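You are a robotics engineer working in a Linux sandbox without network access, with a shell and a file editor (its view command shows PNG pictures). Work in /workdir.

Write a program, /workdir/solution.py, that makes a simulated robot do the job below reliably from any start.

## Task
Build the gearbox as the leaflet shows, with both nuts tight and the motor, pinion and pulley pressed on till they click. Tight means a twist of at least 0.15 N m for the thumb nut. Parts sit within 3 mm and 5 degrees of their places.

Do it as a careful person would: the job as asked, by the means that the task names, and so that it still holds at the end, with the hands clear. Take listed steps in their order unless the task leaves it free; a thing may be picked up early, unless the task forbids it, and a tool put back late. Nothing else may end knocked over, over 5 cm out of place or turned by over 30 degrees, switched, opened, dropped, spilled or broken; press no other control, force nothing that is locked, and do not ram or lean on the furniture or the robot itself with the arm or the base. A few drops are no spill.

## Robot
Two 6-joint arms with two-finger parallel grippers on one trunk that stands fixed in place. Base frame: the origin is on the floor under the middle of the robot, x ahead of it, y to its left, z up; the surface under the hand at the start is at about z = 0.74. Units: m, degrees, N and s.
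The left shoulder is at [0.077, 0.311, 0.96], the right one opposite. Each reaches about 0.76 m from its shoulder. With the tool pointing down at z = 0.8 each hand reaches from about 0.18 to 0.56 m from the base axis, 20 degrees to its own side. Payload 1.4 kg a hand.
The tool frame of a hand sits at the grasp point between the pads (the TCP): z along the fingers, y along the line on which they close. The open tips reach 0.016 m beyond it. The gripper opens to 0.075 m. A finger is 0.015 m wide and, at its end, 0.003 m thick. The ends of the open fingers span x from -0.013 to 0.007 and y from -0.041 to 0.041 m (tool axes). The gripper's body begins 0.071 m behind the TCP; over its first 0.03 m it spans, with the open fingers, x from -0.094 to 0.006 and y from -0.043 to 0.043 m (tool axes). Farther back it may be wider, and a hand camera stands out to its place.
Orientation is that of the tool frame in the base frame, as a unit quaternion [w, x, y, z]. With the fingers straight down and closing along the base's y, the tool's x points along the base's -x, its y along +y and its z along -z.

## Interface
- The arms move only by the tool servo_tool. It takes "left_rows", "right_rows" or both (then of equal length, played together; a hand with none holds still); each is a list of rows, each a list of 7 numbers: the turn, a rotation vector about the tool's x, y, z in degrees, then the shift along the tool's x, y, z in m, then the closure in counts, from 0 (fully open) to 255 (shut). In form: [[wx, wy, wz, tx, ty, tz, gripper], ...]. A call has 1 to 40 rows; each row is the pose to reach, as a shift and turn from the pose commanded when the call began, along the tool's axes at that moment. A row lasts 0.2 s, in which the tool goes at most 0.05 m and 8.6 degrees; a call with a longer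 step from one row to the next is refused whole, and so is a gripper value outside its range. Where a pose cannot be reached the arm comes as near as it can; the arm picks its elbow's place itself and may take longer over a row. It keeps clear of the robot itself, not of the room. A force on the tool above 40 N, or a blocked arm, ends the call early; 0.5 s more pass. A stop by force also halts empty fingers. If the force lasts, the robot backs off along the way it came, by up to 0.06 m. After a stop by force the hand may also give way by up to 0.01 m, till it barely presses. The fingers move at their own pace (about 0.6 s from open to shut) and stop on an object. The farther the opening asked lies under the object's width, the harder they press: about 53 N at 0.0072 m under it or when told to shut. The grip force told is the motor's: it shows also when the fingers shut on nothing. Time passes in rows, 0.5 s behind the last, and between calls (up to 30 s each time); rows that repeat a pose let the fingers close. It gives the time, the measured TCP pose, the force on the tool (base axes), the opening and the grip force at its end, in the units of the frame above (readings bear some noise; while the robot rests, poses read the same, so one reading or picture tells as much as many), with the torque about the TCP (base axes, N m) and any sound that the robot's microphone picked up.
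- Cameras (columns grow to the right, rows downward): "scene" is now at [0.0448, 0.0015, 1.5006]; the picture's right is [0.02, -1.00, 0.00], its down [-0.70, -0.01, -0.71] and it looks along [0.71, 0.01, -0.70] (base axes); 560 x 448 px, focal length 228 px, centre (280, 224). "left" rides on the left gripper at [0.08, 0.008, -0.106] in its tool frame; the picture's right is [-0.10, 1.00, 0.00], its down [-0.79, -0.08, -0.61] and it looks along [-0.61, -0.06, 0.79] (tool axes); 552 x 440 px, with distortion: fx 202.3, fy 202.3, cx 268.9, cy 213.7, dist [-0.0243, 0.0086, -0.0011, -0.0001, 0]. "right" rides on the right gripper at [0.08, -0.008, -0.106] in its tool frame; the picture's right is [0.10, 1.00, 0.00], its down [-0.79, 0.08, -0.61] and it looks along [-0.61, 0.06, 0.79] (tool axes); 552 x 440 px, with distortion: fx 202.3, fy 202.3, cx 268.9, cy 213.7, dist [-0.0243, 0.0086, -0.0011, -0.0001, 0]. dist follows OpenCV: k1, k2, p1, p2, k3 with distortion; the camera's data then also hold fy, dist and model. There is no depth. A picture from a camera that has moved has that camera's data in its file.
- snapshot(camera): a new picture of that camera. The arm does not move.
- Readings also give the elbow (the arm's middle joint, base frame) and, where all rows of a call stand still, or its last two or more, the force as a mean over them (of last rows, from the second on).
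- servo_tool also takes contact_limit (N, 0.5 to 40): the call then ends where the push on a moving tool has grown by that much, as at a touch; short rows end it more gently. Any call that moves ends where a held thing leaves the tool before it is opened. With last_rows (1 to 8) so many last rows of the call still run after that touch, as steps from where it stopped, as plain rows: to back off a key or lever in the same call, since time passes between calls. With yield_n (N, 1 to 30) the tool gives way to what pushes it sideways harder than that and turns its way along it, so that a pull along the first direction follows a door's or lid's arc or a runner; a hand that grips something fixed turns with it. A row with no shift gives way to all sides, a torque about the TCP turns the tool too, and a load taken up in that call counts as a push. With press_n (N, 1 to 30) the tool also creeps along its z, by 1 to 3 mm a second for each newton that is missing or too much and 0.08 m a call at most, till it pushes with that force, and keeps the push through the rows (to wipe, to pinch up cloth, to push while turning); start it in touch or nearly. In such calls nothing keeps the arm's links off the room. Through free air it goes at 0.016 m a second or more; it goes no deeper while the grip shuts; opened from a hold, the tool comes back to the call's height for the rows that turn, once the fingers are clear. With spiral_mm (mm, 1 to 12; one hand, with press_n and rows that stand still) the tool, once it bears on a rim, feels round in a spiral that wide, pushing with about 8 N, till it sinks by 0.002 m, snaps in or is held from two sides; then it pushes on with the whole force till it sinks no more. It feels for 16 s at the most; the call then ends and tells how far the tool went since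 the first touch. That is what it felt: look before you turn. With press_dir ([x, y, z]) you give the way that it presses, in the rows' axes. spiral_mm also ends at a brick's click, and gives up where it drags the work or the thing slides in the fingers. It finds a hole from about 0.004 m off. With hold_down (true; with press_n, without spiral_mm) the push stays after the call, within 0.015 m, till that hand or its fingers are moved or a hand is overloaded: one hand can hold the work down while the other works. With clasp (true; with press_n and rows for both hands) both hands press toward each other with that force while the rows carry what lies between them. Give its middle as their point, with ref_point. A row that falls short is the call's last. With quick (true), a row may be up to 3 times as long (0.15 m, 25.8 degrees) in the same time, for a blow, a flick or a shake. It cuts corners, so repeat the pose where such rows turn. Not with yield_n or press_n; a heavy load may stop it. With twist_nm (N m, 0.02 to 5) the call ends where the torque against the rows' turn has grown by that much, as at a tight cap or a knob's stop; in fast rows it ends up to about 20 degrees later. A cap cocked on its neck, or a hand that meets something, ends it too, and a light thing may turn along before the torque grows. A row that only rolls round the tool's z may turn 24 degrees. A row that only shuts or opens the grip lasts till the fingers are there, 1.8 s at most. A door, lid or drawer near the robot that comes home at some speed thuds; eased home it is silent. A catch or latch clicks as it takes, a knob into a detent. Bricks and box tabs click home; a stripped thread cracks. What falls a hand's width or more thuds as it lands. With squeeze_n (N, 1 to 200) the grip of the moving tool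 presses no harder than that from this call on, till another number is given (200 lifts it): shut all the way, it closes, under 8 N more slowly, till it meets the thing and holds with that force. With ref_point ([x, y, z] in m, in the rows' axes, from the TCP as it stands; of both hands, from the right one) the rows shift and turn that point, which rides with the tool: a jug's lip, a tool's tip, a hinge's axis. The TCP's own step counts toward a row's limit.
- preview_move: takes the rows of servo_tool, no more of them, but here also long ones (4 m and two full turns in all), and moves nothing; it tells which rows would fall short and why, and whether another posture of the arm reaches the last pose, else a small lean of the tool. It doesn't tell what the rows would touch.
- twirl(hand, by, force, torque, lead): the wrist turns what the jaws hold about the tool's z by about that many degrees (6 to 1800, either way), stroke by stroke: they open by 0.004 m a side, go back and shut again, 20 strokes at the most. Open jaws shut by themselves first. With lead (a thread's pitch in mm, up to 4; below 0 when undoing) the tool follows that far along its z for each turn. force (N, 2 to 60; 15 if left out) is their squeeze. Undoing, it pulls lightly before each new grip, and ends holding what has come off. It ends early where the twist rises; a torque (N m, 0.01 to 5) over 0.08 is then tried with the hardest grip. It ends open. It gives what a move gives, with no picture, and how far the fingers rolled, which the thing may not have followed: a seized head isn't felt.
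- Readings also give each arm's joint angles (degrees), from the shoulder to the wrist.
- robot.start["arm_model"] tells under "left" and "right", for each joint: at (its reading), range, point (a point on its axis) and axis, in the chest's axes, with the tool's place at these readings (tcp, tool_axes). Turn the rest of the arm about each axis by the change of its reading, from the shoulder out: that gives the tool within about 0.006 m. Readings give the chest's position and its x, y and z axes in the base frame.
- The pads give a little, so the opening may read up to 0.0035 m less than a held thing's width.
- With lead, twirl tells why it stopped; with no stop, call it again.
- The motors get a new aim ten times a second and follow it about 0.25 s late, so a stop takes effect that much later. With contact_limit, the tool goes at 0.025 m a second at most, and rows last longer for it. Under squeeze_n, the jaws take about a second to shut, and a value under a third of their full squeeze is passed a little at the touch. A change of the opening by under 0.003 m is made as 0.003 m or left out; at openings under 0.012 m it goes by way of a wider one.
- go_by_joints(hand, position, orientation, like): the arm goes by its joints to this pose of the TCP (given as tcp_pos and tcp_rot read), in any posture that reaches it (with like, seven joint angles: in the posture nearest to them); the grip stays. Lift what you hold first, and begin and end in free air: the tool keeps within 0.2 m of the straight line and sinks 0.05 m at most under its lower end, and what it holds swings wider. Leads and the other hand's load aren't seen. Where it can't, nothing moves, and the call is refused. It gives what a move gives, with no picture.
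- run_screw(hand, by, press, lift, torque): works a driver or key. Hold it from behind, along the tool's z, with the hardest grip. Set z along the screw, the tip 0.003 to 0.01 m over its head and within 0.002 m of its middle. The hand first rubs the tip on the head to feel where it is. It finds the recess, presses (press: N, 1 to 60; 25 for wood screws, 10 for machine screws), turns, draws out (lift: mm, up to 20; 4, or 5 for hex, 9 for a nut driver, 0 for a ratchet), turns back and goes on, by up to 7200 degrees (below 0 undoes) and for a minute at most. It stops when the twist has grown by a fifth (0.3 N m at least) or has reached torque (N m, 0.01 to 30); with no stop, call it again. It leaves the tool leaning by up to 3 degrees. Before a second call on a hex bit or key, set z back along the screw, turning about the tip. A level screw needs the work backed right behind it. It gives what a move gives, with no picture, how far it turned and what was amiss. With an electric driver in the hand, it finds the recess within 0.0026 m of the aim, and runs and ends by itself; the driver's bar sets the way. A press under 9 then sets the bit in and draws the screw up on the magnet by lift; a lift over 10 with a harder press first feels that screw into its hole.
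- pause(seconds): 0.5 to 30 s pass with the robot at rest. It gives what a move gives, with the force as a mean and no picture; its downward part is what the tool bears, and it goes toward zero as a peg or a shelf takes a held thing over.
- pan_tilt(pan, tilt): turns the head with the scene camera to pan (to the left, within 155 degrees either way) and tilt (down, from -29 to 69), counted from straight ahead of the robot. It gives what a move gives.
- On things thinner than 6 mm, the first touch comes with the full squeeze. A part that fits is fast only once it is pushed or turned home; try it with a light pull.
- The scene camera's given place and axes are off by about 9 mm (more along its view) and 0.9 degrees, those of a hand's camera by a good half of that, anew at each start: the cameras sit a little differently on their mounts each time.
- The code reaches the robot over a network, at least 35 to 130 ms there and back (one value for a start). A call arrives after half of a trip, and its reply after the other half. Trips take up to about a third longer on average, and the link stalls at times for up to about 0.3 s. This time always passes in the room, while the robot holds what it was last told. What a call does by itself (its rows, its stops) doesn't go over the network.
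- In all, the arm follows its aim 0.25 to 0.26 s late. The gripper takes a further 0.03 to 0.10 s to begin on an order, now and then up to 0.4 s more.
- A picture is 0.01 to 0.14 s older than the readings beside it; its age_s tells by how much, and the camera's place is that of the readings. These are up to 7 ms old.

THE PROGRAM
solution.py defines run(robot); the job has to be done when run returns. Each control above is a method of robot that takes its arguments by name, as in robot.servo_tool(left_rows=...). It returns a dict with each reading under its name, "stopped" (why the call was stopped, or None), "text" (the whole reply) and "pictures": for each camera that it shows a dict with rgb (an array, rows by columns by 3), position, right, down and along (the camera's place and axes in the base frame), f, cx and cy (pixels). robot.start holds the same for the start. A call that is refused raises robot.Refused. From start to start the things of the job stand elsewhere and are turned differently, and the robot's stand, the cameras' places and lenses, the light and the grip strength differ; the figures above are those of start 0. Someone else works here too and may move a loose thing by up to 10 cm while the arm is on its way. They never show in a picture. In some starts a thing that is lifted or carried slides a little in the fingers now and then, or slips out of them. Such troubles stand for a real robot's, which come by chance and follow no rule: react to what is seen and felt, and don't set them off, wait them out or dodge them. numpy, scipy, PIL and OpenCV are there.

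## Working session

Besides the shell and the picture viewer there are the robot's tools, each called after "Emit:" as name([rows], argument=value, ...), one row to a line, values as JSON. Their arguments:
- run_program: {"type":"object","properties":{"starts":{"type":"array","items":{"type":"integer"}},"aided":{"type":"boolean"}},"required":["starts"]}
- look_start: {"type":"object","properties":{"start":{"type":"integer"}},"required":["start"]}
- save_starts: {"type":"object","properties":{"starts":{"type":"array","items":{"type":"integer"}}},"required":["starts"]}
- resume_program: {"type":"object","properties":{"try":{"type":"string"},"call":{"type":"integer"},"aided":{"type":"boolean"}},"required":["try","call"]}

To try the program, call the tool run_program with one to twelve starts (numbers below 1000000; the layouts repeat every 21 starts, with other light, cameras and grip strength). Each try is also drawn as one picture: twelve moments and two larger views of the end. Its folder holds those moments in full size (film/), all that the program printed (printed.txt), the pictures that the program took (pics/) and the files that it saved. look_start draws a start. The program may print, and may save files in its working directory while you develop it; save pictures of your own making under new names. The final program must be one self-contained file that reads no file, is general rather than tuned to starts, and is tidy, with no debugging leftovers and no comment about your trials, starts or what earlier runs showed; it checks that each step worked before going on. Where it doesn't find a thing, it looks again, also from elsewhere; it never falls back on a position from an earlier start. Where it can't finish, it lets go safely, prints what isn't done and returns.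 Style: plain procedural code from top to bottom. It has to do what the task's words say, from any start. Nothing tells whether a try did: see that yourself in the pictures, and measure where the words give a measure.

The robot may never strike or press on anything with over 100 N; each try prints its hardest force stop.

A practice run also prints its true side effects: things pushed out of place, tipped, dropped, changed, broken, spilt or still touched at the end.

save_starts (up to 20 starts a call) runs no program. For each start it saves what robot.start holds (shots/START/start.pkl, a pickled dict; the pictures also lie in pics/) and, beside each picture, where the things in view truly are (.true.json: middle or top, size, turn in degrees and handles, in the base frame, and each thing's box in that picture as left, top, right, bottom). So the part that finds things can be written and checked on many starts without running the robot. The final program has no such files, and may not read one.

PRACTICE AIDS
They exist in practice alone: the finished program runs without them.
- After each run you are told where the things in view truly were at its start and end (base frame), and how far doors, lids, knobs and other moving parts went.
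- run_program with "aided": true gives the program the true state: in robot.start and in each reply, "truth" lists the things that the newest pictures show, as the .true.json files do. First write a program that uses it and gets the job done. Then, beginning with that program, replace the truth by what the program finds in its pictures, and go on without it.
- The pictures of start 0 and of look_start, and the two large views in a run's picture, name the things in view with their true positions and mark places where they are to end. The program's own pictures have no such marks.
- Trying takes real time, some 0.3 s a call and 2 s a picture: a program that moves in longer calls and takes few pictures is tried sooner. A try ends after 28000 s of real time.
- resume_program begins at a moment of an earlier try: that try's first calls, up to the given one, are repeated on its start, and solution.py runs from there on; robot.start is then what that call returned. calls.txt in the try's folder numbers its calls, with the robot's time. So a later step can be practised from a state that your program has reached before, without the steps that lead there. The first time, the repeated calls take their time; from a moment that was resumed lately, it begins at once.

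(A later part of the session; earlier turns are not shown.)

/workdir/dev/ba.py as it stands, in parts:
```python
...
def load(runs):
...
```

Emit:
run_program(starts=[52,35,37,38,1,4,7,9,12,13,15,6], aided=true)

```text
start 52: the program crashed; ended at 52 s after 22 calls; force stops 0; side effects: gbx bridge is still touched; picture: runs/021_start52/film.png
truly, at the start (base frame, m): white double gear middle [0.547, 0.27, 0.772], turned -90.0 degrees; yellow double gear middle [0.629, 0.27, 0.772], turned -90.0 degrees; blue double gear middle [0.465, 0.27, 0.772], turned -90.0 degrees; red output gear middle [0.465, -0.22, 0.79], turned -90.0 degrees; long spacer middle [0.575, 0.19, 0.774], turned -90.0 degrees; short spacer middle [0.635, 0.19, 0.77], turned -90.0 degrees; pillar sleeve middle [0.575, -0.145, 0.785], turned -90.0 degrees; pillar sleeve middle [0.635, -0.145, 0.785], turned -90.0 degrees; bridge bar middle [0.65, 0.028, 0.777], turned -90.0 degrees; gearbox motor middle [0.455, 0.19, 0.782], turned -90.0 degrees; pinion gear middle [0.515, 0.19, 0.778], turned -90.0 degrees; thumb nut middle [0.455, -0.145, 0.772], turned -90.0 degrees; thumb nut middle [0.515, -0.145, 0.772], turned -90.0 degrees; output pulley middle [0.56, -0.22, 0.771], turned -90.0 degrees
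truly, at the end (base frame, m): yellow double gear middle [0.629, 0.27, 0.772], turned -90.0 degrees; red output gear middle [0.465, -0.22, 0.79], turned -90.0 degrees; long spacer middle [0.575, 0.19, 0.774], turned -90.0 degrees; short spacer middle [0.635, 0.19, 0.77], turned -90.0 degrees; pillar sleeve middle [0.575, -0.145, 0.785], turned -90.0 degrees; pillar sleeve middle [0.635, -0.145, 0.785], turned -90.0 degrees; bridge bar middle [0.661, 0.023, 0.782], turned -69.0 degrees; gearbox motor middle [0.455, 0.19, 0.782], turned -90.0 degrees; thumb nut middle [0.455, -0.145, 0.772], turned -90.0 degrees; thumb nut middle [0.515, -0.145, 0.772], turned -90.0 degrees; output pulley middle [0.56, -0.22, 0.771], turned -90.0 degrees; gearbox plate middle [0.545, 0.028, 0.797], turned -90.0 degrees; gearbox board middle [0.55, 0.025, 0.759], turned -90.0 degrees; gearbox leaflet middle [0.837, 0.018, 0.873], turned -90.0 degrees
Traceback (most recent call last):
  File "solution.py", line 2176, in run
    hand=fetch(name,plan_grip(name));lift(hand,name);confirm(name,ROLLED,hand);note_held(hand,name,[agreement([v],name) for v in job["views"][-1:]])
  File "solution.py", line 1807, in fetch
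    raise Failure(f"the fingers missed the {name}")
<run_path>.Failure: the fingers missed the bridge

start 35: the program ran to its end; ended at 72 s after 37 calls; force stops 0; side effects: gbx bridge is still touched; picture: runs/021_start35/film.png
truly, at the start (base frame, m): white double gear middle [0.547, 0.27, 0.772], turned -90.0 degrees; yellow double gear middle [0.629, 0.27, 0.772], turned -90.0 degrees; blue double gear middle [0.465, 0.27, 0.772], turned -90.0 degrees; red output gear middle [0.465, -0.22, 0.79], turned -90.0 degrees; long spacer middle [0.575, 0.19, 0.774], turned -90.0 degrees; short spacer middle [0.635, 0.19, 0.77], turned -90.0 degrees; pillar sleeve middle [0.575, -0.145, 0.785], turned -90.0 degrees; pillar sleeve middle [0.635, -0.145, 0.785], turned -90.0 degrees; bridge bar middle [0.65, 0.027, 0.777], turned -90.0 degrees; gearbox motor middle [0.455, 0.19, 0.782], turned -90.0 degrees; pinion gear middle [0.515, 0.19, 0.778], turned -90.0 degrees; thumb nut middle [0.455, -0.145, 0.772], turned -90.0 degrees; thumb nut middle [0.515, -0.145, 0.772], turned -90.0 degrees; output pulley middle [0.56, -0.22, 0.771], turned -90.0 degrees
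truly, at the end (base frame, m): white double gear middle [0.547, 0.27, 0.772], turned -90.0 degrees; yellow double gear middle [0.629, 0.27, 0.772], turned -90.0 degrees; blue double gear middle [0.465, 0.27, 0.772], turned -90.0 degrees; red output gear middle [0.465, -0.22, 0.79], turned -90.0 degrees; pillar sleeve middle [0.575, -0.145, 0.785], turned -90.0 degrees; pillar sleeve middle [0.635, -0.145, 0.785], turned -90.0 degrees; bridge bar middle [0.545, 0.028, 0.834], turned -90.0 degrees; gearbox motor middle [0.455, 0.19, 0.782], turned -90.0 degrees; thumb nut middle [0.455, -0.145, 0.772], turned -90.0 degrees; thumb nut middle [0.515, -0.145, 0.772], turned -90.0 degrees; output pulley middle [0.56, -0.22, 0.771], turned -90.0 degrees; gearbox plate middle [0.545, 0.028, 0.797], turned -90.0 degrees; gearbox board middle [0.55, 0.025, 0.759], turned -90.0 degrees; gearbox leaflet middle [0.812, 0.015, 0.873], turned -89.0 degrees

start 37: the program ran to its end; ended at 68 s after 36 calls; force stops 0; side effects: gbx bridge is still touched; picture: runs/021_start37/film.png
truly, at the start (base frame, m): white double gear middle [0.547, 0.27, 0.772], turned -90.0 degrees; yellow double gear middle [0.629, 0.27, 0.772], turned -90.0 degrees; blue double gear middle [0.465, 0.27, 0.772], turned -90.0 degrees; red output gear middle [0.465, -0.22, 0.79], turned -90.0 degrees; long spacer middle [0.575, 0.19, 0.774], turned -90.0 degrees; pillar sleeve middle [0.575, -0.145, 0.785], turned -90.0 degrees; pillar sleeve middle [0.635, -0.145, 0.785], turned -90.0 degrees; bridge bar middle [0.65, 0.027, 0.777], turned -90.0 degrees; gearbox motor middle [0.455, 0.19, 0.782], turned -90.0 degrees; pinion gear middle [0.515, 0.19, 0.778], turned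 -90.0 degrees; thumb nut middle [0.455, -0.145, 0.772], turned -90.0 degrees; thumb nut middle [0.515, -0.145, 0.772], turned -90.0 degrees; output pulley middle [0.56, -0.22, 0.771], turned -90.0 degrees; gearbox plate middle [0.545, 0.028, 0.797], turned -90.0 degrees; gearbox board middle [0.55, 0.025, 0.759], turned -90.0 degrees
truly, at the end (base frame, m): white double gear middle [0.547, 0.27, 0.772], turned -90.0 degrees; yellow double gear middle [0.629, 0.27, 0.772], turned -90.0 degrees; blue double gear middle [0.465, 0.27, 0.772], turned -90.0 degrees; red output gear middle [0.465, -0.22, 0.79], turned -90.0 degrees; pillar sleeve middle [0.575, -0.145, 0.785], turned -90.0 degrees; pillar sleeve middle [0.635, -0.145, 0.785], turned -90.0 degrees; bridge bar middle [0.546, 0.028, 0.835], turned -90.0 degrees; gearbox motor middle [0.455, 0.19, 0.782], turned -90.0 degrees; thumb nut middle [0.455, -0.145, 0.772], turned -90.0 degrees; thumb nut middle [0.515, -0.145, 0.772], turned -90.0 degrees; output pulley middle [0.56, -0.22, 0.771], turned -90.0 degrees; gearbox plate middle [0.545, 0.027, 0.797], turned -90.0 degrees; gearbox board middle [0.55, 0.025, 0.759], turned -90.0 degrees; gearbox leaflet middle [0.832, -0.07, 0.873], turned -88.0 degrees

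start 38: the program ran to its end; ended at 65 s after 35 calls; force stops 0; side effects: gbx bridge is still touched; gbx bridge does not stay where it was left; picture: runs/021_start38/film.png
truly, at the start (base frame, m): white double gear middle [0.547, 0.27, 0.772], turned -90.0 degrees; yellow double gear middle [0.629, 0.27, 0.772], turned -90.0 degrees; blue double gear middle [0.465, 0.27, 0.772], turned -90.0 degrees; red output gear middle [0.465, -0.22, 0.79], turned -90.0 degrees; long spacer middle [0.575, 0.19, 0.774], turned -90.0 degrees; pillar sleeve middle [0.575, -0.145, 0.785], turned -90.0 degrees; pillar sleeve middle [0.635, -0.145, 0.785], turned -90.0 degrees; bridge bar middle [0.65, 0.028, 0.777], turned -90.0 degrees; gearbox motor middle [0.455, 0.19, 0.782], turned -90.0 degrees; pinion gear middle [0.515, 0.19, 0.778], turned -90.0 degrees; thumb nut middle [0.455, -0.145, 0.772], turned -90.0 degrees; thumb nut middle [0.515, -0.145, 0.772], turned -90.0 degrees; output pulley middle [0.56, -0.22, 0.771], turned -90.0 degrees; gearbox plate middle [0.545, 0.028, 0.797], turned -90.0 degrees; gearbox board middle [0.55, 0.025, 0.759], turned -90.0 degrees
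truly, at the end (base frame, m): white double gear middle [0.547, 0.27, 0.772], turned -90.0 degrees; yellow double gear middle [0.629, 0.27, 0.772], turned -90.0 degrees; blue double gear middle [0.465, 0.27, 0.772], turned -90.0 degrees; red output gear middle [0.465, -0.22, 0.79], turned -90.0 degrees; long spacer middle [0.575, 0.19, 0.774], turned -90.0 degrees; short spacer middle [0.635, 0.19, 0.77], turned -90.0 degrees; pillar sleeve middle [0.575, -0.145, 0.785], turned -90.0 degrees; pillar sleeve middle [0.635, -0.145, 0.785], turned -90.0 degrees; bridge bar middle [0.544, 0.027, 0.836], turned -90.0 degrees; gearbox motor middle [0.455, 0.19, 0.782], turned -90.0 degrees; thumb nut middle [0.455, -0.145, 0.772], turned -90.0 degrees; thumb nut middle [0.515, -0.145, 0.772], turned -90.0 degrees; output pulley middle [0.56, -0.22, 0.771], turned -90.0 degrees; gearbox plate middle [0.545, 0.028, 0.797], turned -90.0 degrees; gearbox board middle [0.55, 0.025, 0.759], turned -90.0 degrees; gearbox leaflet middle [0.82, 0.018, 0.873], turned -91.0 degrees

start 1: the program ran to its end; ended at 80 s after 37 calls; force stops 0; side effects: gbx bridge is still touched; picture: runs/021_start1/film.png
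truly, at the start (base frame, m): white double gear middle [0.547, 0.27, 0.772], turned -90.0 degrees; yellow double gear middle [0.629, 0.27, 0.772], turned -90.0 degrees; blue double gear middle [0.465, 0.27, 0.772], turned -90.0 degrees; red output gear middle [0.465, -0.22, 0.79], turned -90.0 degrees; long spacer middle [0.575, 0.19, 0.774], turned -90.0 degrees; short spacer middle [0.635, 0.19, 0.77], turned -90.0 degrees; pillar sleeve middle [0.575, -0.145, 0.785], turned -90.0 degrees; pillar sleeve middle [0.635, -0.145, 0.785], turned -90.0 degrees; bridge bar middle [0.65, 0.027, 0.777], turned -90.0 degrees; gearbox motor middle [0.455, 0.19, 0.782], turned -90.0 degrees; pinion gear middle [0.515, 0.19, 0.778], turned -90.0 degrees; thumb nut middle [0.455, -0.145, 0.772], turned -90.0 degrees; thumb nut middle [0.515, -0.145, 0.772], turned -90.0 degrees; output pulley middle [0.56, -0.22, 0.771], turned -90.0 degrees
truly, at the end (base frame, m): white double gear middle [0.547, 0.27, 0.772], turned -90.0 degrees; yellow double gear middle [0.629, 0.27, 0.772], turned -90.0 degrees; blue double gear middle [0.465, 0.27, 0.772], turned -90.0 degrees; red output gear middle [0.465, -0.22, 0.79], turned -90.0 degrees; pillar sleeve middle [0.575, -0.145, 0.785], turned -90.0 degrees; pillar sleeve middle [0.635, -0.145, 0.785], turned -90.0 degrees; bridge bar middle [0.545, 0.019, 0.835], turned -90.0 degrees; gearbox motor middle [0.455, 0.19, 0.782], turned -90.0 degrees; thumb nut middle [0.455, -0.145, 0.772], turned -90.0 degrees; thumb nut middle [0.515, -0.145, 0.772], turned -90.0 degrees; output pulley middle [0.56, -0.22, 0.771], turned -90.0 degrees; gearbox plate middle [0.545, 0.028, 0.797], turned -90.0 degrees; gearbox board middle [0.55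, 0.025, 0.759], turned -90.0 degrees; gearbox leaflet middle [0.819, 0.056, 0.873], turned -92.0 degrees

start 4: the program ran to its end; ended at 64 s after 33 calls; force stops 0; side effects: gbx bridge is still touched; picture: runs/021_start4/film.png
truly, at the start (base frame, m): white double gear middle [0.547, 0.27, 0.772], turned -90.0 degrees; yellow double gear middle [0.629, 0.27, 0.772], turned -90.0 degrees; blue double gear middle [0.465, 0.27, 0.772], turned -90.0 degrees; red output gear middle [0.465, -0.22, 0.79], turned -90.0 degrees; long spacer middle [0.575, 0.19, 0.774], turned -90.0 degrees; pillar sleeve middle [0.575, -0.145, 0.785], turned -90.0 degrees; pillar sleeve middle [0.635, -0.145, 0.785], turned -90.0 degrees; bridge bar middle [0.65, 0.028, 0.777], turned -90.0 degrees; gearbox motor middle [0.455, 0.19, 0.782], turned -90.0 degrees; pinion gear middle [0.515, 0.19, 0.778], turned -90.0 degrees; thumb nut middle [0.455, -0.145, 0.772], turned -90.0 degrees; thumb nut middle [0.515, -0.145, 0.772], turned -90.0 degrees; output pulley middle [0.56, -0.22, 0.771], turned -90.0 degrees; gearbox plate middle [0.545, 0.028, 0.797], turned -90.0 degrees; gearbox board middle [0.55, 0.025, 0.759], turned -90.0 degrees
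truly, at the end (base frame, m): white double gear middle [0.547, 0.27, 0.772], turned -90.0 degrees; yellow double gear middle [0.629, 0.27, 0.772], turned -90.0 degrees; blue double gear middle [0.465, 0.27, 0.772], turned -90.0 degrees; red output gear middle [0.465, -0.22, 0.79], turned -90.0 degrees; short spacer middle [0.635, 0.19, 0.77], turned -90.0 degrees; pillar sleeve middle [0.575, -0.145, 0.785], turned -90.0 degrees; pillar sleeve middle [0.635, -0.145, 0.785], turned -90.0 degrees; bridge bar middle [0.544, 0.027, 0.835], turned -90.0 degrees; gearbox motor middle [0.455, 0.19, 0.782], turned -90.0 degrees; thumb nut middle [0.455, -0.145, 0.772], turned -90.0 degrees; thumb nut middle [0.515, -0.145, 0.772], turned -90.0 degrees; output pulley middle [0.56, -0.22, 0.771], turned -90.0 degrees; gearbox plate middle [0.545, 0.028, 0.797], turned -90.0 degrees; gearbox board middle [0.55, 0.025, 0.759], turned -90.0 degrees; gearbox leaflet middle [0.828, 0.067, 0.873], turned -87.0 degrees

start 7: the program ran to its end; ended at 70 s after 37 calls; force stops 0; side effects: gbx bridge is still touched; picture: runs/021_start7/film.png
truly, at the start (base frame, m): white double gear middle [0.547, 0.27, 0.772], turned -90.0 degrees; yellow double gear middle [0.629, 0.27, 0.772], turned -90.0 degrees; blue double gear middle [0.465, 0.27, 0.772], turned -90.0 degrees; red output gear middle [0.465, -0.22, 0.79], turned -90.0 degrees; long spacer middle [0.575, 0.19, 0.774], turned -90.0 degrees; short spacer middle [0.635, 0.19, 0.77], turned -90.0 degrees; pillar sleeve middle [0.575, -0.145, 0.785], turned -90.0 degrees; pillar sleeve middle [0.635, -0.145, 0.785], turned -90.0 degrees; bridge bar middle [0.65, 0.028, 0.777], turned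 -90.0 degrees; gearbox motor middle [0.455, 0.19, 0.782], turned -90.0 degrees; pinion gear middle [0.515, 0.19, 0.778], turned -90.0 degrees; thumb nut middle [0.455, -0.145, 0.772], turned -90.0 degrees; thumb nut middle [0.515, -0.145, 0.772], turned -90.0 degrees; output pulley middle [0.56, -0.22, 0.771], turned -90.0 degrees
truly, at the end (base frame, m): white double gear middle [0.547, 0.27, 0.772], turned -90.0 degrees; yellow double gear middle [0.629, 0.27, 0.772], turned -90.0 degrees; blue double gear middle [0.465, 0.27, 0.772], turned -90.0 degrees; red output gear middle [0.465, -0.22, 0.79], turned -90.0 degrees; pillar sleeve middle [0.575, -0.145, 0.785], turned -90.0 degrees; pillar sleeve middle [0.635, -0.145, 0.785], turned -90.0 degrees; bridge bar middle [0.545, 0.029, 0.831], turned -90.0 degrees; gearbox motor middle [0.455, 0.19, 0.782], turned -90.0 degrees; thumb nut middle [0.455, -0.145, 0.772], turned -90.0 degrees; thumb nut middle [0.515, -0.145, 0.772], turned -90.0 degrees; output pulley middle [0.56, -0.22, 0.771], turned -90.0 degrees; gearbox plate middle [0.545, 0.028, 0.797], turned -90.0 degrees; gearbox board middle [0.55, 0.025, 0.759], turned -90.0 degrees; gearbox leaflet middle [0.831, 0.023, 0.873], turned -88.0 degrees

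start 9: the program ran to its end; ended at 75 s after 40 calls; force stops 0; side effects: gbx bridge is still touched; picture: runs/021_start9/film.png
truly, at the start (base frame, m): white double gear middle [0.547, 0.27, 0.772], turned -90.0 degrees; yellow double gear middle [0.629, 0.27, 0.772], turned -90.0 degrees; blue double gear middle [0.465, 0.27, 0.772], turned -90.0 degrees; red output gear middle [0.465, -0.22, 0.79], turned -90.0 degrees; long spacer middle [0.575, 0.19, 0.774], turned -90.0 degrees; short spacer middle [0.635, 0.19, 0.77], turned -90.0 degrees; pillar sleeve middle [0.575, -0.145, 0.785], turned -90.0 degrees; pillar sleeve middle [0.635, -0.145, 0.785], turned -90.0 degrees; bridge bar middle [0.65, 0.028, 0.777], turned -90.0 degrees; gearbox motor middle [0.455, 0.19, 0.782], turned -90.0 degrees; pinion gear middle [0.515, 0.19, 0.778], turned -90.0 degrees; thumb nut middle [0.455, -0.145, 0.772], turned -90.0 degrees; thumb nut middle [0.515, -0.145, 0.772], turned -90.0 degrees; output pulley middle [0.56, -0.22, 0.771], turned -90.0 degrees
truly, at the end (base frame, m): white double gear middle [0.547, 0.27, 0.772], turned -90.0 degrees; yellow double gear middle [0.629, 0.27, 0.772], turned -90.0 degrees; blue double gear middle [0.465, 0.27, 0.772], turned -90.0 degrees; red output gear middle [0.465, -0.22, 0.79], turned -90.0 degrees; pillar sleeve middle [0.575, -0.145, 0.785], turned -90.0 degrees; pillar sleeve middle [0.635, -0.145, 0.785], turned -90.0 degrees; bridge bar middle [0.545, 0.028, 0.835], turned -90.0 degrees; gearbox motor middle [0.455, 0.19, 0.782], turned -90.0 degrees; thumb nut middle [0.455, -0.145, 0.772], turned -90.0 degrees; thumb nut middle [0.515, -0.145, 0.772], turned -90.0 degrees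; output pulley middle [0.56, -0.22, 0.771], turned -90.0 degrees; gearbox plate middle [0.545, 0.028, 0.797], turned -90.0 degrees; gearbox board middle [0.55, 0.025, 0.759], turned -90.0 degrees; gearbox leaflet middle [0.825, -0.005, 0.873], turned -89.0 degrees

start 12: the program ran to its end; ended at 72 s after 39 calls; force stops 0; side effects: gbx bridge is still touched; picture: runs/021_start12/film.png
truly, at the start (base frame, m): white double gear middle [0.547, 0.27, 0.772], turned -90.0 degrees; yellow double gear middle [0.629, 0.27, 0.772], turned -90.0 degrees; blue double gear middle [0.465, 0.27, 0.772], turned -90.0 degrees; red output gear middle [0.465, -0.22, 0.79], turned -90.0 degrees; long spacer middle [0.575, 0.19, 0.774], turned -90.0 degrees; short spacer middle [0.635, 0.19, 0.77], turned -90.0 degrees; pillar sleeve middle [0.575, -0.145, 0.785], turned -90.0 degrees; pillar sleeve middle [0.635, -0.145, 0.785], turned -90.0 degrees; bridge bar middle [0.65, 0.027, 0.777], turned -90.0 degrees; gearbox motor middle [0.455, 0.19, 0.782], turned -90.0 degrees; pinion gear middle [0.515, 0.19, 0.778], turned -90.0 degrees; thumb nut middle [0.455, -0.145, 0.772], turned -90.0 degrees; thumb nut middle [0.515, -0.145, 0.772], turned -90.0 degrees; output pulley middle [0.56, -0.22, 0.771], turned -90.0 degrees
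truly, at the end (base frame, m): white double gear middle [0.547, 0.27, 0.772], turned -90.0 degrees; yellow double gear middle [0.629, 0.27, 0.772], turned -90.0 degrees; blue double gear middle [0.465, 0.27, 0.772], turned -90.0 degrees; red output gear middle [0.465, -0.22, 0.79], turned -90.0 degrees; pillar sleeve middle [0.575, -0.145, 0.785], turned -90.0 degrees; pillar sleeve middle [0.635, -0.145, 0.785], turned -90.0 degrees; bridge bar middle [0.545, 0.027, 0.836], turned -90.0 degrees; gearbox motor middle [0.455, 0.19, 0.782], turned -90.0 degrees; thumb nut middle [0.455, -0.145, 0.772], turned -90.0 degrees; thumb nut middle [0.515, -0.145, 0.772], turned -90.0 degrees; output pulley middle [0.56, -0.22, 0.771], turned -90.0 degrees; gearbox plate middle [0.545, 0.027, 0.797], turned -90.0 degrees; gearbox board middle [0.55, 0.025, 0.759], turned -90.0 degrees; gearbox leaflet middle [0.834, 0.039, 0.873], turned -90.0 degrees

start 13: the program ran to its end; ended at 67 s after 35 calls; force stops 0; side effects: gbx bridge is still touched; picture: runs/021_start13/film.png
truly, at the start (base frame, m): white double gear middle [0.547, 0.27, 0.772], turned -90.0 degrees; yellow double gear middle [0.629, 0.27, 0.772], turned -90.0 degrees; blue double gear middle [0.465, 0.27, 0.772], turned -90.0 degrees; red output gear middle [0.465, -0.22, 0.79], turned -90.0 degrees; long spacer middle [0.575, 0.19, 0.774], turned -90.0 degrees; short spacer middle [0.635, 0.19, 0.77], turned -90.0 degrees; pillar sleeve middle [0.575, -0.145, 0.785], turned -90.0 degrees; pillar sleeve middle [0.635, -0.145, 0.785], turned -90.0 degrees; bridge bar middle [0.65, 0.027, 0.777], turned -90.0 degrees; gearbox motor middle [0.455, 0.19, 0.782], turned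 -90.0 degrees; pinion gear middle [0.515, 0.19, 0.778], turned -90.0 degrees; thumb nut middle [0.455, -0.145, 0.772], turned -90.0 degrees; thumb nut middle [0.515, -0.145, 0.772], turned -90.0 degrees; output pulley middle [0.56, -0.22, 0.771], turned -90.0 degrees
truly, at the end (base frame, m): white double gear middle [0.547, 0.27, 0.772], turned -90.0 degrees; yellow double gear middle [0.629, 0.27, 0.772], turned -90.0 degrees; blue double gear middle [0.465, 0.27, 0.772], turned -90.0 degrees; red output gear middle [0.465, -0.22, 0.79], turned -90.0 degrees; pillar sleeve middle [0.575, -0.145, 0.785], turned -90.0 degrees; pillar sleeve middle [0.635, -0.145, 0.785], turned -90.0 degrees; bridge bar middle [0.545, 0.028, 0.837], turned -90.0 degrees; gearbox motor middle [0.455, 0.19, 0.782], turned -90.0 degrees; thumb nut middle [0.455, -0.145, 0.772], turned -90.0 degrees; thumb nut middle [0.515, -0.145, 0.772], turned -90.0 degrees; output pulley middle [0.56, -0.22, 0.771], turned -90.0 degrees; gearbox plate middle [0.545, 0.028, 0.797], turned -90.0 degrees; gearbox board middle [0.55, 0.025, 0.759], turned -90.0 degrees; gearbox leaflet middle [0.825, 0.042, 0.873], turned -93.0 degrees

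start 15: the program ran to its end; ended at 74 s after 40 calls; force stops 0; side effects: gbx bridge is still touched; picture: runs/021_start15/film.png
truly, at the start (base frame, m): white double gear middle [0.547, 0.27, 0.772], turned -90.0 degrees; yellow double gear middle [0.629, 0.27, 0.772], turned -90.0 degrees; blue double gear middle [0.465, 0.27, 0.772], turned -90.0 degrees; red output gear middle [0.465, -0.22, 0.79], turned -90.0 degrees; long spacer middle [0.575, 0.19, 0.774], turned -90.0 degrees; short spacer middle [0.635, 0.19, 0.77], turned -90.0 degrees; pillar sleeve middle [0.575, -0.145, 0.785], turned -90.0 degrees; pillar sleeve middle [0.635, -0.145, 0.785], turned -90.0 degrees; bridge bar middle [0.65, 0.028, 0.777], turned -90.0 degrees; gearbox motor middle [0.455, 0.19, 0.782], turned -90.0 degrees; pinion gear middle [0.515, 0.19, 0.778], turned -90.0 degrees; thumb nut middle [0.455, -0.145, 0.772], turned -90.0 degrees; thumb nut middle [0.515, -0.145, 0.772], turned -90.0 degrees; output pulley middle [0.56, -0.22, 0.771], turned -90.0 degrees
truly, at the end (base frame, m): white double gear middle [0.547, 0.27, 0.772], turned -90.0 degrees; yellow double gear middle [0.629, 0.27, 0.772], turned -90.0 degrees; blue double gear middle [0.465, 0.27, 0.772], turned -90.0 degrees; red output gear middle [0.465, -0.22, 0.79], turned -90.0 degrees; long spacer middle [0.575, 0.19, 0.774], turned -90.0 degrees; short spacer middle [0.635, 0.19, 0.77], turned -90.0 degrees; pillar sleeve middle [0.575, -0.145, 0.785], turned -90.0 degrees; pillar sleeve middle [0.635, -0.145, 0.785], turned -90.0 degrees; bridge bar middle [0.545, 0.027, 0.834], turned -90.0 degrees; gearbox motor middle [0.455, 0.19, 0.782], turned -90.0 degrees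; thumb nut middle [0.455, -0.145, 0.772], turned -90.0 degrees; thumb nut middle [0.515, -0.145, 0.772], turned -90.0 degrees; output pulley middle [0.56, -0.22, 0.771], turned -90.0 degrees; gearbox plate middle [0.545, 0.028, 0.797], turned -90.0 degrees; gearbox board middle [0.55, 0.025, 0.759], turned -90.0 degrees; gearbox leaflet middle [0.83, 0.02, 0.873], turned -88.0 degrees

start 6: the program ran to its end; ended at 73 s after 38 calls; force stops 0; side effects: gbx bridge is still touched; gbx bridge does not stay where it was left; picture: runs/021_start6/film.png
truly, at the start (base frame, m): white double gear middle [0.547, 0.27, 0.772], turned -90.0 degrees; yellow double gear middle [0.629, 0.27, 0.772], turned -90.0 degrees; blue double gear middle [0.465, 0.27, 0.772], turned -90.0 degrees; red output gear middle [0.465, -0.22, 0.79], turned -90.0 degrees; long spacer middle [0.575, 0.19, 0.774], turned -90.0 degrees; short spacer middle [0.635, 0.19, 0.77], turned -90.0 degrees; pillar sleeve middle [0.575, -0.145, 0.785], turned -90.0 degrees; pillar sleeve middle [0.635, -0.145, 0.785], turned -90.0 degrees; bridge bar middle [0.65, 0.027, 0.777], turned -90.0 degrees; gearbox motor middle [0.455, 0.19, 0.782], turned -90.0 degrees; pinion gear middle [0.515, 0.19, 0.778], turned -90.0 degrees; thumb nut middle [0.455, -0.145, 0.772], turned -90.0 degrees; thumb nut middle [0.515, -0.145, 0.772], turned -90.0 degrees; output pulley middle [0.56, -0.22, 0.771], turned -90.0 degrees
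truly, at the end (base frame, m): white double gear middle [0.547, 0.27, 0.772], turned -90.0 degrees; yellow double gear middle [0.629, 0.27, 0.772], turned -90.0 degrees; blue double gear middle [0.465, 0.27, 0.772], turned -90.0 degrees; red output gear middle [0.465, -0.22, 0.79], turned -90.0 degrees; long spacer middle [0.575, 0.19, 0.774], turned -90.0 degrees; short spacer middle [0.635, 0.19, 0.77], turned -90.0 degrees; pillar sleeve middle [0.575, -0.145, 0.785], turned -90.0 degrees; bridge bar middle [0.546, 0.028, 0.835], turned -90.0 degrees; gearbox motor middle [0.455, 0.19, 0.782], turned -90.0 degrees; pinion gear middle [0.515, 0.19, 0.778], turned -90.0 degrees; thumb nut middle [0.455, -0.145, 0.772], turned -90.0 degrees; thumb nut middle [0.515, -0.145, 0.772], turned -90.0 degrees; output pulley middle [0.56, -0.22, 0.771], turned -90.0 degrees; gearbox plate middle [0.545, 0.028, 0.797], turned -90.0 degrees; gearbox board middle [0.55, 0.025, 0.759], turned -90.0 degrees; gearbox leaflet middle [0.825, -0.013, 0.873], turned -90.0 degrees
```

```bash
cd /workdir; for d in runs/021_*; do echo $d; grep -E "=====|^.{0,16}gap|held|refit|pick" $d/dev.txt | sed -E 's/^\[[0-9 ]+\] *//; s/ in hand.*err/ err/' | cut -c1-230; done; ls runs/021_start1/pics | head -3
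```

```text
runs/021_start1
===== bridge left tilt 49 -69.99999999999999 -90 True
pick [100.07   2.95   9.97] off [ 1.01 -0.44 -0.17]
gap 21.0 51.6
refit ('left',) bridge 0.46 256 [('0.48', [1.2, -0.1, -1.5]), ('0.55', [-4.2, -0.1, 4.8]), ('0.56', [-2.2, -0.1, 2.3]), ('0.44', [1.8, 0.1, -2.6]), ('0.53', [4.0, 0.1, -4.7])]
held [[0.53, 270.0]] [103.87   5.26 -23.15] tilt [-0.33 -1.39] yaw 18.9 err [-2.15  8.64 -1.63] tilt 8 yaw -71.0
refit ('left', 'right') bridge 0.34 298 [('0.39', [0.3, 0.0, -0.4]), ('0.47', [-4.3, -0.1, 5.0]), ('0.33', [-1.4, -0.1, 1.8]), ('0.32', [1.3, 0.1, -1.7]), ('0.40', [3.4, 0.2, -4.2])]
held [[0.46, 259.0], [0.24, 44.0]] [-1.46  6.4  17.57] tilt [-1.26 -0.27] yaw 1.0 err [ 0.48  8.85 -0.9 ] tilt 7 yaw -89.0
refit ('left', 'right') bridge 0.44 301 [('0.44', [0.0, 0.0, 0.0]), ('0.49', [-3.9, -0.0, 4.4]), ('0.40', [-1.6, 0.0, 2.2]), ('0.41', [1.3, 0.1, -1.9]), ('0.45', [3.6, 0.1, -4.1])]
held [[0.48, 262.0], [0.36, 48.0]] [ 1.65 -0.62 23.31] tilt [-0.32  0.29] yaw 0.0 err [ 0.62  9.88 -1.16] tilt 6 yaw -90.0
refit ('left', 'right') bridge 0.45 302 [('0.46', [0.4, 0.1, -0.5]), ('0.48', [-4.0, 0.0, 4.4]), ('0.36', [-1.8, -0.0, 2.2]), ('0.42', [1.5, 0.1, -2.1]), ('0.44', [3.7, 0.1, -4.2])]
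held [[0.46, 262.0], [0.4, 48.0]] [ 0.03  1.03 18.74] tilt [-0.53 -0.29] yaw 0.3 err [-0.02  9.51 -0.73] tilt 5 yaw -90.0
runs/021_start12
===== bridge left tilt 49 -75.99999999999999 -90 True
pick [100.24   2.73   9.95] off [1.18 0.94 0.6 ]
gap 21.1 57.0
held [[0.79, 179.0]] [100.54  -1.35 -25.15] tilt [-0.89 -1.03] yaw 14.3 err [0.37 0.23 0.37] tilt 1 yaw -76.0
held [[0.7, 175.0], [0.98, 54.0]] [-1.57  2.83 20.73] tilt [ 0.19 -0.65] yaw 0.7 err [0.34 0.43 0.26] tilt 1 yaw -89.0
held [[0.71, 172.0], [0.95, 64.0]] [-0.54 -2.95 22.13] tilt [-0.51  0.23] yaw -0.4 err [-0.65 -0.3   0.66] tilt 0 yaw -91.0
held [[0.66, 174.0], [0.98, 61.0]] [-0.39 -0.03 20.28] tilt [-0.22 -0.11] yaw -0.1 err [-0.49  0.62 -0.19] tilt 0 yaw -90.0
runs/021_start13
===== bridge left tilt 48 -70.0 -90 True
pick [100.23   2.73   9.91] off [-0.34  0.56 -0.92]
gap 21.0 56.7
held [[0.92, 155.0]] [ 98.99   1.21 -24.7 ] tilt [-2.42 -1.39] yaw 19.9 err [-0.16  0.73 -0.17] tilt 3 yaw -70.0
held [[0.71, 153.0], [0.93, 54.0]] [-0.46  3.18 19.37] tilt [-0.1  -0.73] yaw 0.7 err [ 0.5  -0.26 -0.1 ] tilt 1 yaw -89.0
held [[0.76, 154.0], [0.97, 59.0]] [ 0.05  0.06 21.92] tilt [-0.25  0.13] yaw -0.5 err [ 0.01 -0.33  0.44] tilt 0 yaw -90.0
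held [[0.74, 153.0], [0.98, 60.0]] [ 0.07  0.08 21.78] tilt [-0.16  0.09] yaw -0.4 err [ 0.04 -0.31  0.3 ] tilt 0 yaw -90.0
runs/021_start15
===== bridge left tilt 48 -75.99999999999999 -90 True
pick [100.25   2.61   9.89] off [-0.15 -1.04  0.34]
gap 21.1 57.8
held [[0.76, 158.0]] [ 96.95  -1.18 -26.27] tilt [-2.05 -0.8 ] yaw 14.0 err [-0.15 -0.7  -0.75] tilt 4 yaw -76.0
held [[0.85, 151.0], [0.99, 105.0]] [ 2.01  2.68 20.07] tilt [-1.49 -0.17] yaw 0.5 err [-0.07  0.19 -0.41] tilt 2 yaw -89.0
held [[0.91, 156.0], [0.99, 105.0]] [ 2.11 -0.12 23.65] tilt [-1.    0.21] yaw -0.0 err [0.05 0.41 0.17] tilt 1 yaw -90.0
held [[0.74, 155.0], [0.98, 104.0]] [ 0.33 -0.55 18.59] tilt [-0.4  -0.39] yaw -0.2 err [ 0.29 -0.03  0.12] tilt 0 yaw -90.0
runs/021_start35
===== bridge left tilt 50 -70.0 -90 True
pick [100.06   2.54   9.9 ] off [-0.71  0.35  0.71]
gap 21.1 54.9
held [[0.94, 231.0]] [102.02  -0.24 -27.85] tilt [-0.19 -0.97] yaw 20.7 err [ 0.03  0.22 -0.33] tilt 1 yaw -69.0
refit ('left', 'right') bridge 0.33 273 [('0.88', [0.5, 0.2, -0.9]), ('0.51', [-4.4, 0.0, 4.7]), ('0.45', [-2.7, 0.0, 2.4]), ('0.49', [1.9, 0.0, -0.6]), ('0.43', [3.1, 0.0, -3.8])]
held [[0.53, 221.0], [0.17, 52.0]] [10.82  4.57 19.11] tilt [-2.1   3.34] yaw -1.7 err [ 0.71  0.24 -0.37] tilt 4 yaw -92.0
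held [[0.89, 186.0], [0.98, 65.0]] [-1.31 -0.43 19.67] tilt [-0.43  0.78] yaw -0.3 err [0.64 0.15 0.2 ] tilt 1 yaw -90.0
held [[0.89, 195.0], [0.93, 66.0]] [ 0.61  0.45 18.67] tilt [-0.05 -0.01] yaw 0.0 err [0.57 0.01 0.2 ] tilt 0 yaw -90.0
runs/021_start37
===== bridge left tilt 49 -75.99999999999999 -90 True
pick [100.21   2.52   9.9 ] off [ 1.11 -0.71  0.96]
gap 21.0 59.3
held [[0.79, 190.0]] [100.56   0.1  -24.44] tilt [-1.61 -1.  ] yaw 13.7 err [0.38 0.47 0.08] tilt 2 yaw -76.0
held [[0.74, 188.0], [0.97, 54.0]] [ 1.03  3.4  21.17] tilt [-0.17 -0.66] yaw 0.7 err [-0.06 -0.17  0.7 ] tilt 0 yaw -89.0
held [[0.72, 180.0], [0.99, 60.0]] [ 0.52 -0.91 21.37] tilt [-0.22  0.11] yaw 0.2 err [ 0.44  0.57 -0.11] tilt 0 yaw -90.0
held [[0.68, 182.0], [0.96, 59.0]] [ 0.78  0.37 19.78] tilt [-0.42 -0.21] yaw -0.0 err [-0.3  -0.14  0.31] tilt 0 yaw -90.0
runs/021_start38
===== bridge left tilt 49 -75.99999999999999 -90 True
pick [100.16   2.59   9.86] off [ 0.74 -0.49  0.68]
gap 20.9 56.3
held [[0.88, 161.0]] [ 98.84  -0.35 -25.24] tilt [-1.86 -0.9 ] yaw 13.7 err [-0.3   1.06  0.28] tilt 2 yaw -76.0
held [[0.81, 157.0], [0.97, 107.0]] [-1.39  1.36 17.54] tilt [ 0.13 -0.28] yaw 0.4 err [ 0.58 -0.17  0.06] tilt 0 yaw -90.0
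held [[0.7, 161.0], [0.81, 111.0]] [ 1.29 -1.03 22.99] tilt [-0.6  -0.31] yaw -0.1 err [ 1.23 -0.55  0.51] tilt 1 yaw -90.0
held [[0.7, 158.0], [0.97, 109.0]] [-0.48 -1.14 20.49] tilt [-0.17 -0.07] yaw -0.1 err [ 0.48 -0.64  0.01] tilt 0 yaw -90.0
runs/021_start4
===== bridge left tilt 49 -69.99999999999999 -90 True
pick [100.41   2.9    9.85] off [ 0.71  0.15 -0.62]
gap 20.8 58.5
held [[0.89, 200.0]] [102.79   0.66 -25.77] tilt [-3.06 -1.69] yaw 19.8 err [ 0.53  0.1  -0.25] tilt 4 yaw -70.0
held [[0.85, 198.0], [0.98, 86.0]] [ 0.31  2.93 19.81] tilt [-2.81 -0.3 ] yaw 0.6 err [0.07 0.45 0.33] tilt 3 yaw -89.0
held [[0.89, 197.0], [0.96, 86.0]] [-0.44 -0.74 19.32] tilt [-0.24 -0.02] yaw -0.1 err [ 0.44 -0.21 -0.15] tilt 0 yaw -90.0
held [[0.89, 198.0], [0.97, 86.0]] [-0.48 -0.71 19.24] tilt [-0.27 -0.04] yaw -0.1 err [ 0.4  -0.17 -0.24] tilt 0 yaw -90.0
runs/021_start52
===== bridge left tilt 50 -70.0 -90 True
pick [100.25   2.76   9.89] off [-0.37 -1.6   1.09]
gap 3.8 50.9
runs/021_start6
===== bridge right tilt 49 75.99999999999999 90 True
pick [100.11   2.6    9.99] off [-0.75  0.48  1.12]
gap 21.1 59.6
held [[0.95, 197.0]] [ 96.48  -1.17 -27.04] tilt [-0.18  0.59] yaw -13.8 err [ 0.39 -0.59  0.48] tilt 1 yaw -104.0
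held [[0.94, 193.0], [0.97, 53.0]] [-1.2  -3.86 16.76] tilt [-0.04  0.36] yaw -0.6 err [-0.27 -0.28  0.28] tilt 0 yaw -91.0
held [[0.96, 193.0], [0.94, 56.0]] [-0.13  1.3  21.87] tilt [-0.68 -0.1 ] yaw 0.3 err [-0.23 -0.14  0.39] tilt 0 yaw -90.0
held [[0.96, 193.0], [0.96, 55.0]] [ 0.76  0.16 20.21] tilt [-0.2   0.01] yaw -0.1 err [-0.31 -0.27  0.74] tilt 0 yaw -90.0
runs/021_start7
===== bridge left tilt 49 -75.99999999999999 -90 True
pick [100.37   2.75   9.91] off [ 1.53 -0.16  0.13]
gap 21.1 57.9
refit ('left',) bridge 0.53 242 [('0.52', [0.1, -0.0, -0.1]), ('0.76', [-4.8, -0.0, 5.6]), ('0.43', [-1.4, 0.0, 1.7]), ('0.55', [1.4, -0.1, -1.9]), ('0.46', [3.7, -0.1, -4.2])]
held [[0.46, 262.0]] [ 99.18  -0.02 -24.74] tilt [ 0.08 -1.59] yaw 14.8 err [-0.89  2.41 -0.22] tilt 1 yaw -75.0
held [[0.84, 213.0], [0.94, 56.0]] [-0.47  0.91 18.98] tilt [0.17 0.37] yaw 0.6 err [-0.54  0.45  0.5 ] tilt 1 yaw -89.0
held [[0.85, 208.0], [0.94, 55.0]] [ 0.65  0.41 22.51] tilt [-0.5  -0.16] yaw -0.1 err [-0.45 -0.07  0.04] tilt 0 yaw -90.0
held [[0.89, 208.0], [0.98, 55.0]] [-0.28  1.24 15.68] tilt [ 0.49 -0.06] yaw 0.0 err [-0.33 -0.23  0.21] tilt 1 yaw -90.0
runs/021_start9
===== bridge left tilt 48 -70.0 -90 True
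pick [100.08   2.65   9.97] off [0.05 0.29 0.41]
gap 20.9 57.1
refit ('left',) bridge 0.61 142 [('0.62', [0.5, 0.0, -0.7]), ('0.78', [-3.2, -0.1, 3.4]), ('0.76', [-2.2, -0.1, 2.1]), ('0.57', [2.6, 0.0, -2.7]), ('0.53', [3.9, -0.0, -4.3])]
held [[0.53, 154.0]] [100.33   2.34 -23.33] tilt [-0.38 -0.09] yaw 19.7 err [-0.78  2.84 -0.8 ] tilt 3 yaw -70.0
held [[0.81, 140.0], [0.66, 53.0]] [-0.51  3.13 18.99] tilt [-2.24 -0.92] yaw 0.4 err [0.32 2.62 0.52] tilt 2 yaw -90.0
held [[0.82, 138.0], [0.96, 63.0]] [ 0.09 -2.81 20.66] tilt [-0.38 -0.01] yaw -0.1 err [ 0.   -0.26  0.18] tilt 0 yaw -90.0
held [[0.81, 136.0], [0.96, 59.0]] [ 0.39  0.79 19.95] tilt [-0.57  0.34] yaw 0.1 err [0.31 0.38 0.48] tilt 1 yaw -90.0
000_left.json
000_left.png
000_right.json
```

```bash
cd /workdir; cat > /tmp/r11.py <<'E'
import sys,glob,pickle,numpy as np
for d in sorted(glob.glob('/workdir/runs/%s_*'%sys.argv[1])):
    L=[];f=open(d+'/log.pkl','rb')
    while True:
        try:L.append(pickle.load(f))
        except EOFError:break
    out=[];on=0
    for i,(n,k,r,_) in enumerate(L):
        T=[t for t in r.get('truth',[]) if t['name']=='bridge bar']
        if n=='servo_tool' and T and (on or T[0]['yaw']!=-90) and on<3:
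            on+=1;h='left' if 'left_rows' in k else 'right'
            out.append('%s t%s y%s g%.1f'%((np.array(T[0]['centre'])*1000-(550,25,765)).round().astype(int).tolist(),T[0]['tilt'],T[0]['yaw'],r[h+'_finger_gap']*1000))
    print(d[-11:],' | '.join(out))
E
python3 /tmp/r11.py 021; python3 /tmp/r11.py 020
```

```text
/021_start1 [103, -2, 14] t9 y-71.0 g21.0 | [101, -1, 29] t8 y-71.0 g21.0 | [-6, 0, 69] t7 y-89.0 g21.0
021_start12 [99, -1, 13] t2 y-75.0 g21.1 | [95, 1, 25] t1 y-76.0 g21.1 | [-7, 5, 71] t1 y-89.0 g21.1
021_start13 [97, 3, 12] t0 y-88.0 g63.9 | [97, 3, 12] t0 y-88.0 g63.9 | [99, 1, 13] t4 y-70.0 g21.0
021_start15 [97, 3, 12] t0 y-88.0 g64.0 | [97, 3, 12] t0 y-88.0 g64.0 | [97, 3, 12] t0 y-88.0 g64.0
021_start35 [102, 0, 13] t2 y-69.0 g21.1 | [97, 2, 23] t1 y-69.0 g21.1 | [5, 7, 70] t4 y-92.0 g21.1
021_start37 [99, 3, 12] t0 y-89.0 g64.0 | [100, 0, 13] t3 y-76.0 g21.0 | [95, 2, 26] t2 y-76.0 g21.0
021_start38 [98, 0, 13] t3 y-76.0 g20.9 | [94, 1, 25] t2 y-76.0 g20.9 | [-7, 4, 68] t0 y-90.0 g20.9
/021_start4 [101, 1, 13] t5 y-70.0 g20.8 | [97, 3, 25] t4 y-70.0 g20.8 | [-5, 5, 70] t3 y-89.0 g20.8
021_start52 [111, -2, 17] t73 y-69.0 g3.8
/021_start6 [96, 4, 13] t2 y-104.0 g21.1 | [91, 2, 23] t1 y-104.0 g21.1 | [-6, -1, 67] t0 y-91.0 g21.1
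/021_start7 [99, -1, 13] t1 y-75.0 g21.1 | [95, 0, 26] t1 y-75.0 g21.1 | [-5, 3, 69] t1 y-89.0 g21.1
/021_start9 [97, 3, 12] t0 y-88.0 g63.8 | [97, 3, 12] t0 y-88.0 g63.8 | [97, 3, 12] t0 y-88.0 g63.8
020_start21 [99, 3, 12] t0 y-91.0 g64.2 | [99, 3, 12] t0 y-91.0 g64.2 | [97, 2, 12] t0 y-92.0 g64.2
020_start35 [106, 6, 11] t9 y-112.0 g20.7 | [104, 3, 24] t9 y-112.0 g20.7 | [4, 4, 70] t7 y-92.0 g20.7
020_start37 [101, -2, 13] t6 y-69.0 g20.9 | [99, -1, 30] t5 y-69.0 g20.9 | [-3, 2, 76] t2 y-89.0 g20.9
020_start38 [101, -1, 13] t4 y-69.0 g21.2 | [99, 0, 29] t3 y-69.0 g21.2 | [-4, 4, 74] t1 y-90.0 g21.2
020_start44 [98, 6, 13] t4 y-102.0 g20.9 | [94, 5, 27] t3 y-102.0 g20.9 | [-5, -1, 70] t1 y-91.0 g20.9
020_start47 [100, 5, 13] t4 y-104.0 g21.1 | [98, 4, 27] t4 y-104.0 g21.1 | [-6, 2, 71] t0 y-90.0 g21.1
020_start48 [103, 4, 13] t1 y-111.0 g21.5 | [100, 3, 27] t1 y-111.0 g21.5 | [-5, -1, 71] t1 y-90.0 g21.3
020_start52 [106, 1, 12] t7 y-69.0 g21.1 | [104, 3, 28] t6 y-69.0 g20.8 | [-3, 2, 74] t8 y-90.0 g20.8
```

```bash
cd /workdir; ls; ls dev src; wc -l src/*; cat dev/build.sh; ls runs | tail -20
```

```text
__pycache__
dev
pics
runs
shots
solution.py
src
start0
dev:
ba.py
build.sh
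cal.py
cal2.py
common.py
e1.py
e2.py
e3.py
e4.py
ed.py
final.py
hooks.py
kin.py
lib0.py
lib1.py
m2.py
mock.py
model0.py
mont.py
off.py
p1.sh
rec.py
ref.py
relook.py
replay.py
res.py
s1.py
s10.py
s11.py
s12.py
s13.py
s14.py
s15.py
s16.py
s17.py
s18.py
s19.py
s2.py
s3.py
s4.py
s5.py
s6.py
s7.py
s8.py
s9.py
snap.py
src_012
src_013
src_014
src_015
src_016
src_018
src_020
st.py
surveys.pkl
t1.py
t2.py
t3.py
t4.py
t5.py
t6.py
t7.py
tints.pkl
u1.py
u2.py
u3.py
u4.py
u5.py
u6.py
u7.py
u8.py
v1.py
v2.py
v3.py
v4.py
v5.py
v6.py
vis.py
w1.py
w2.py
w3.py
w4.py
w5.py
w6.py
w7.py
x1.py
x2.py
x3.py
x4.py
x5.py
x6.py
x7.py
y1.py
y2.py
y3.py
y4.py
y5.py
y6.py
y7.py
z1.py
z2.py
z3.py
z4.py

src:
a_shapes.py
b_state.py
c_vision.py
d_motion.py
e_search.py
f_plan.py
g_skills.py
h_parts.py
i_run.py
  253 src/a_shapes.py
  254 src/b_state.py
  328 src/c_vision.py
  174 src/d_motion.py
  175 src/e_search.py
  273 src/f_plan.py
  235 src/g_skills.py
  305 src/h_parts.py
  125 src/i_run.py
 2122 total
#!/bin/sh
# build.sh [experiment]
cd /workdir
if [ -n "$1" ]; then cat src/[a-z]_*.py dev/hooks.py dev/common.py dev/$1.py > solution.py; else cat src/[a-z]_*.py > solution.py; fi
python3 -m py_compile solution.py && wc -l solution.py
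020_start21
020_start35
020_start37
020_start38
020_start44
020_start47
020_start48
020_start52
021_start1
021_start12
021_start13
021_start15
021_start35
021_start37
021_start38
021_start4
021_start52
021_start6
021_start7
021_start9
```

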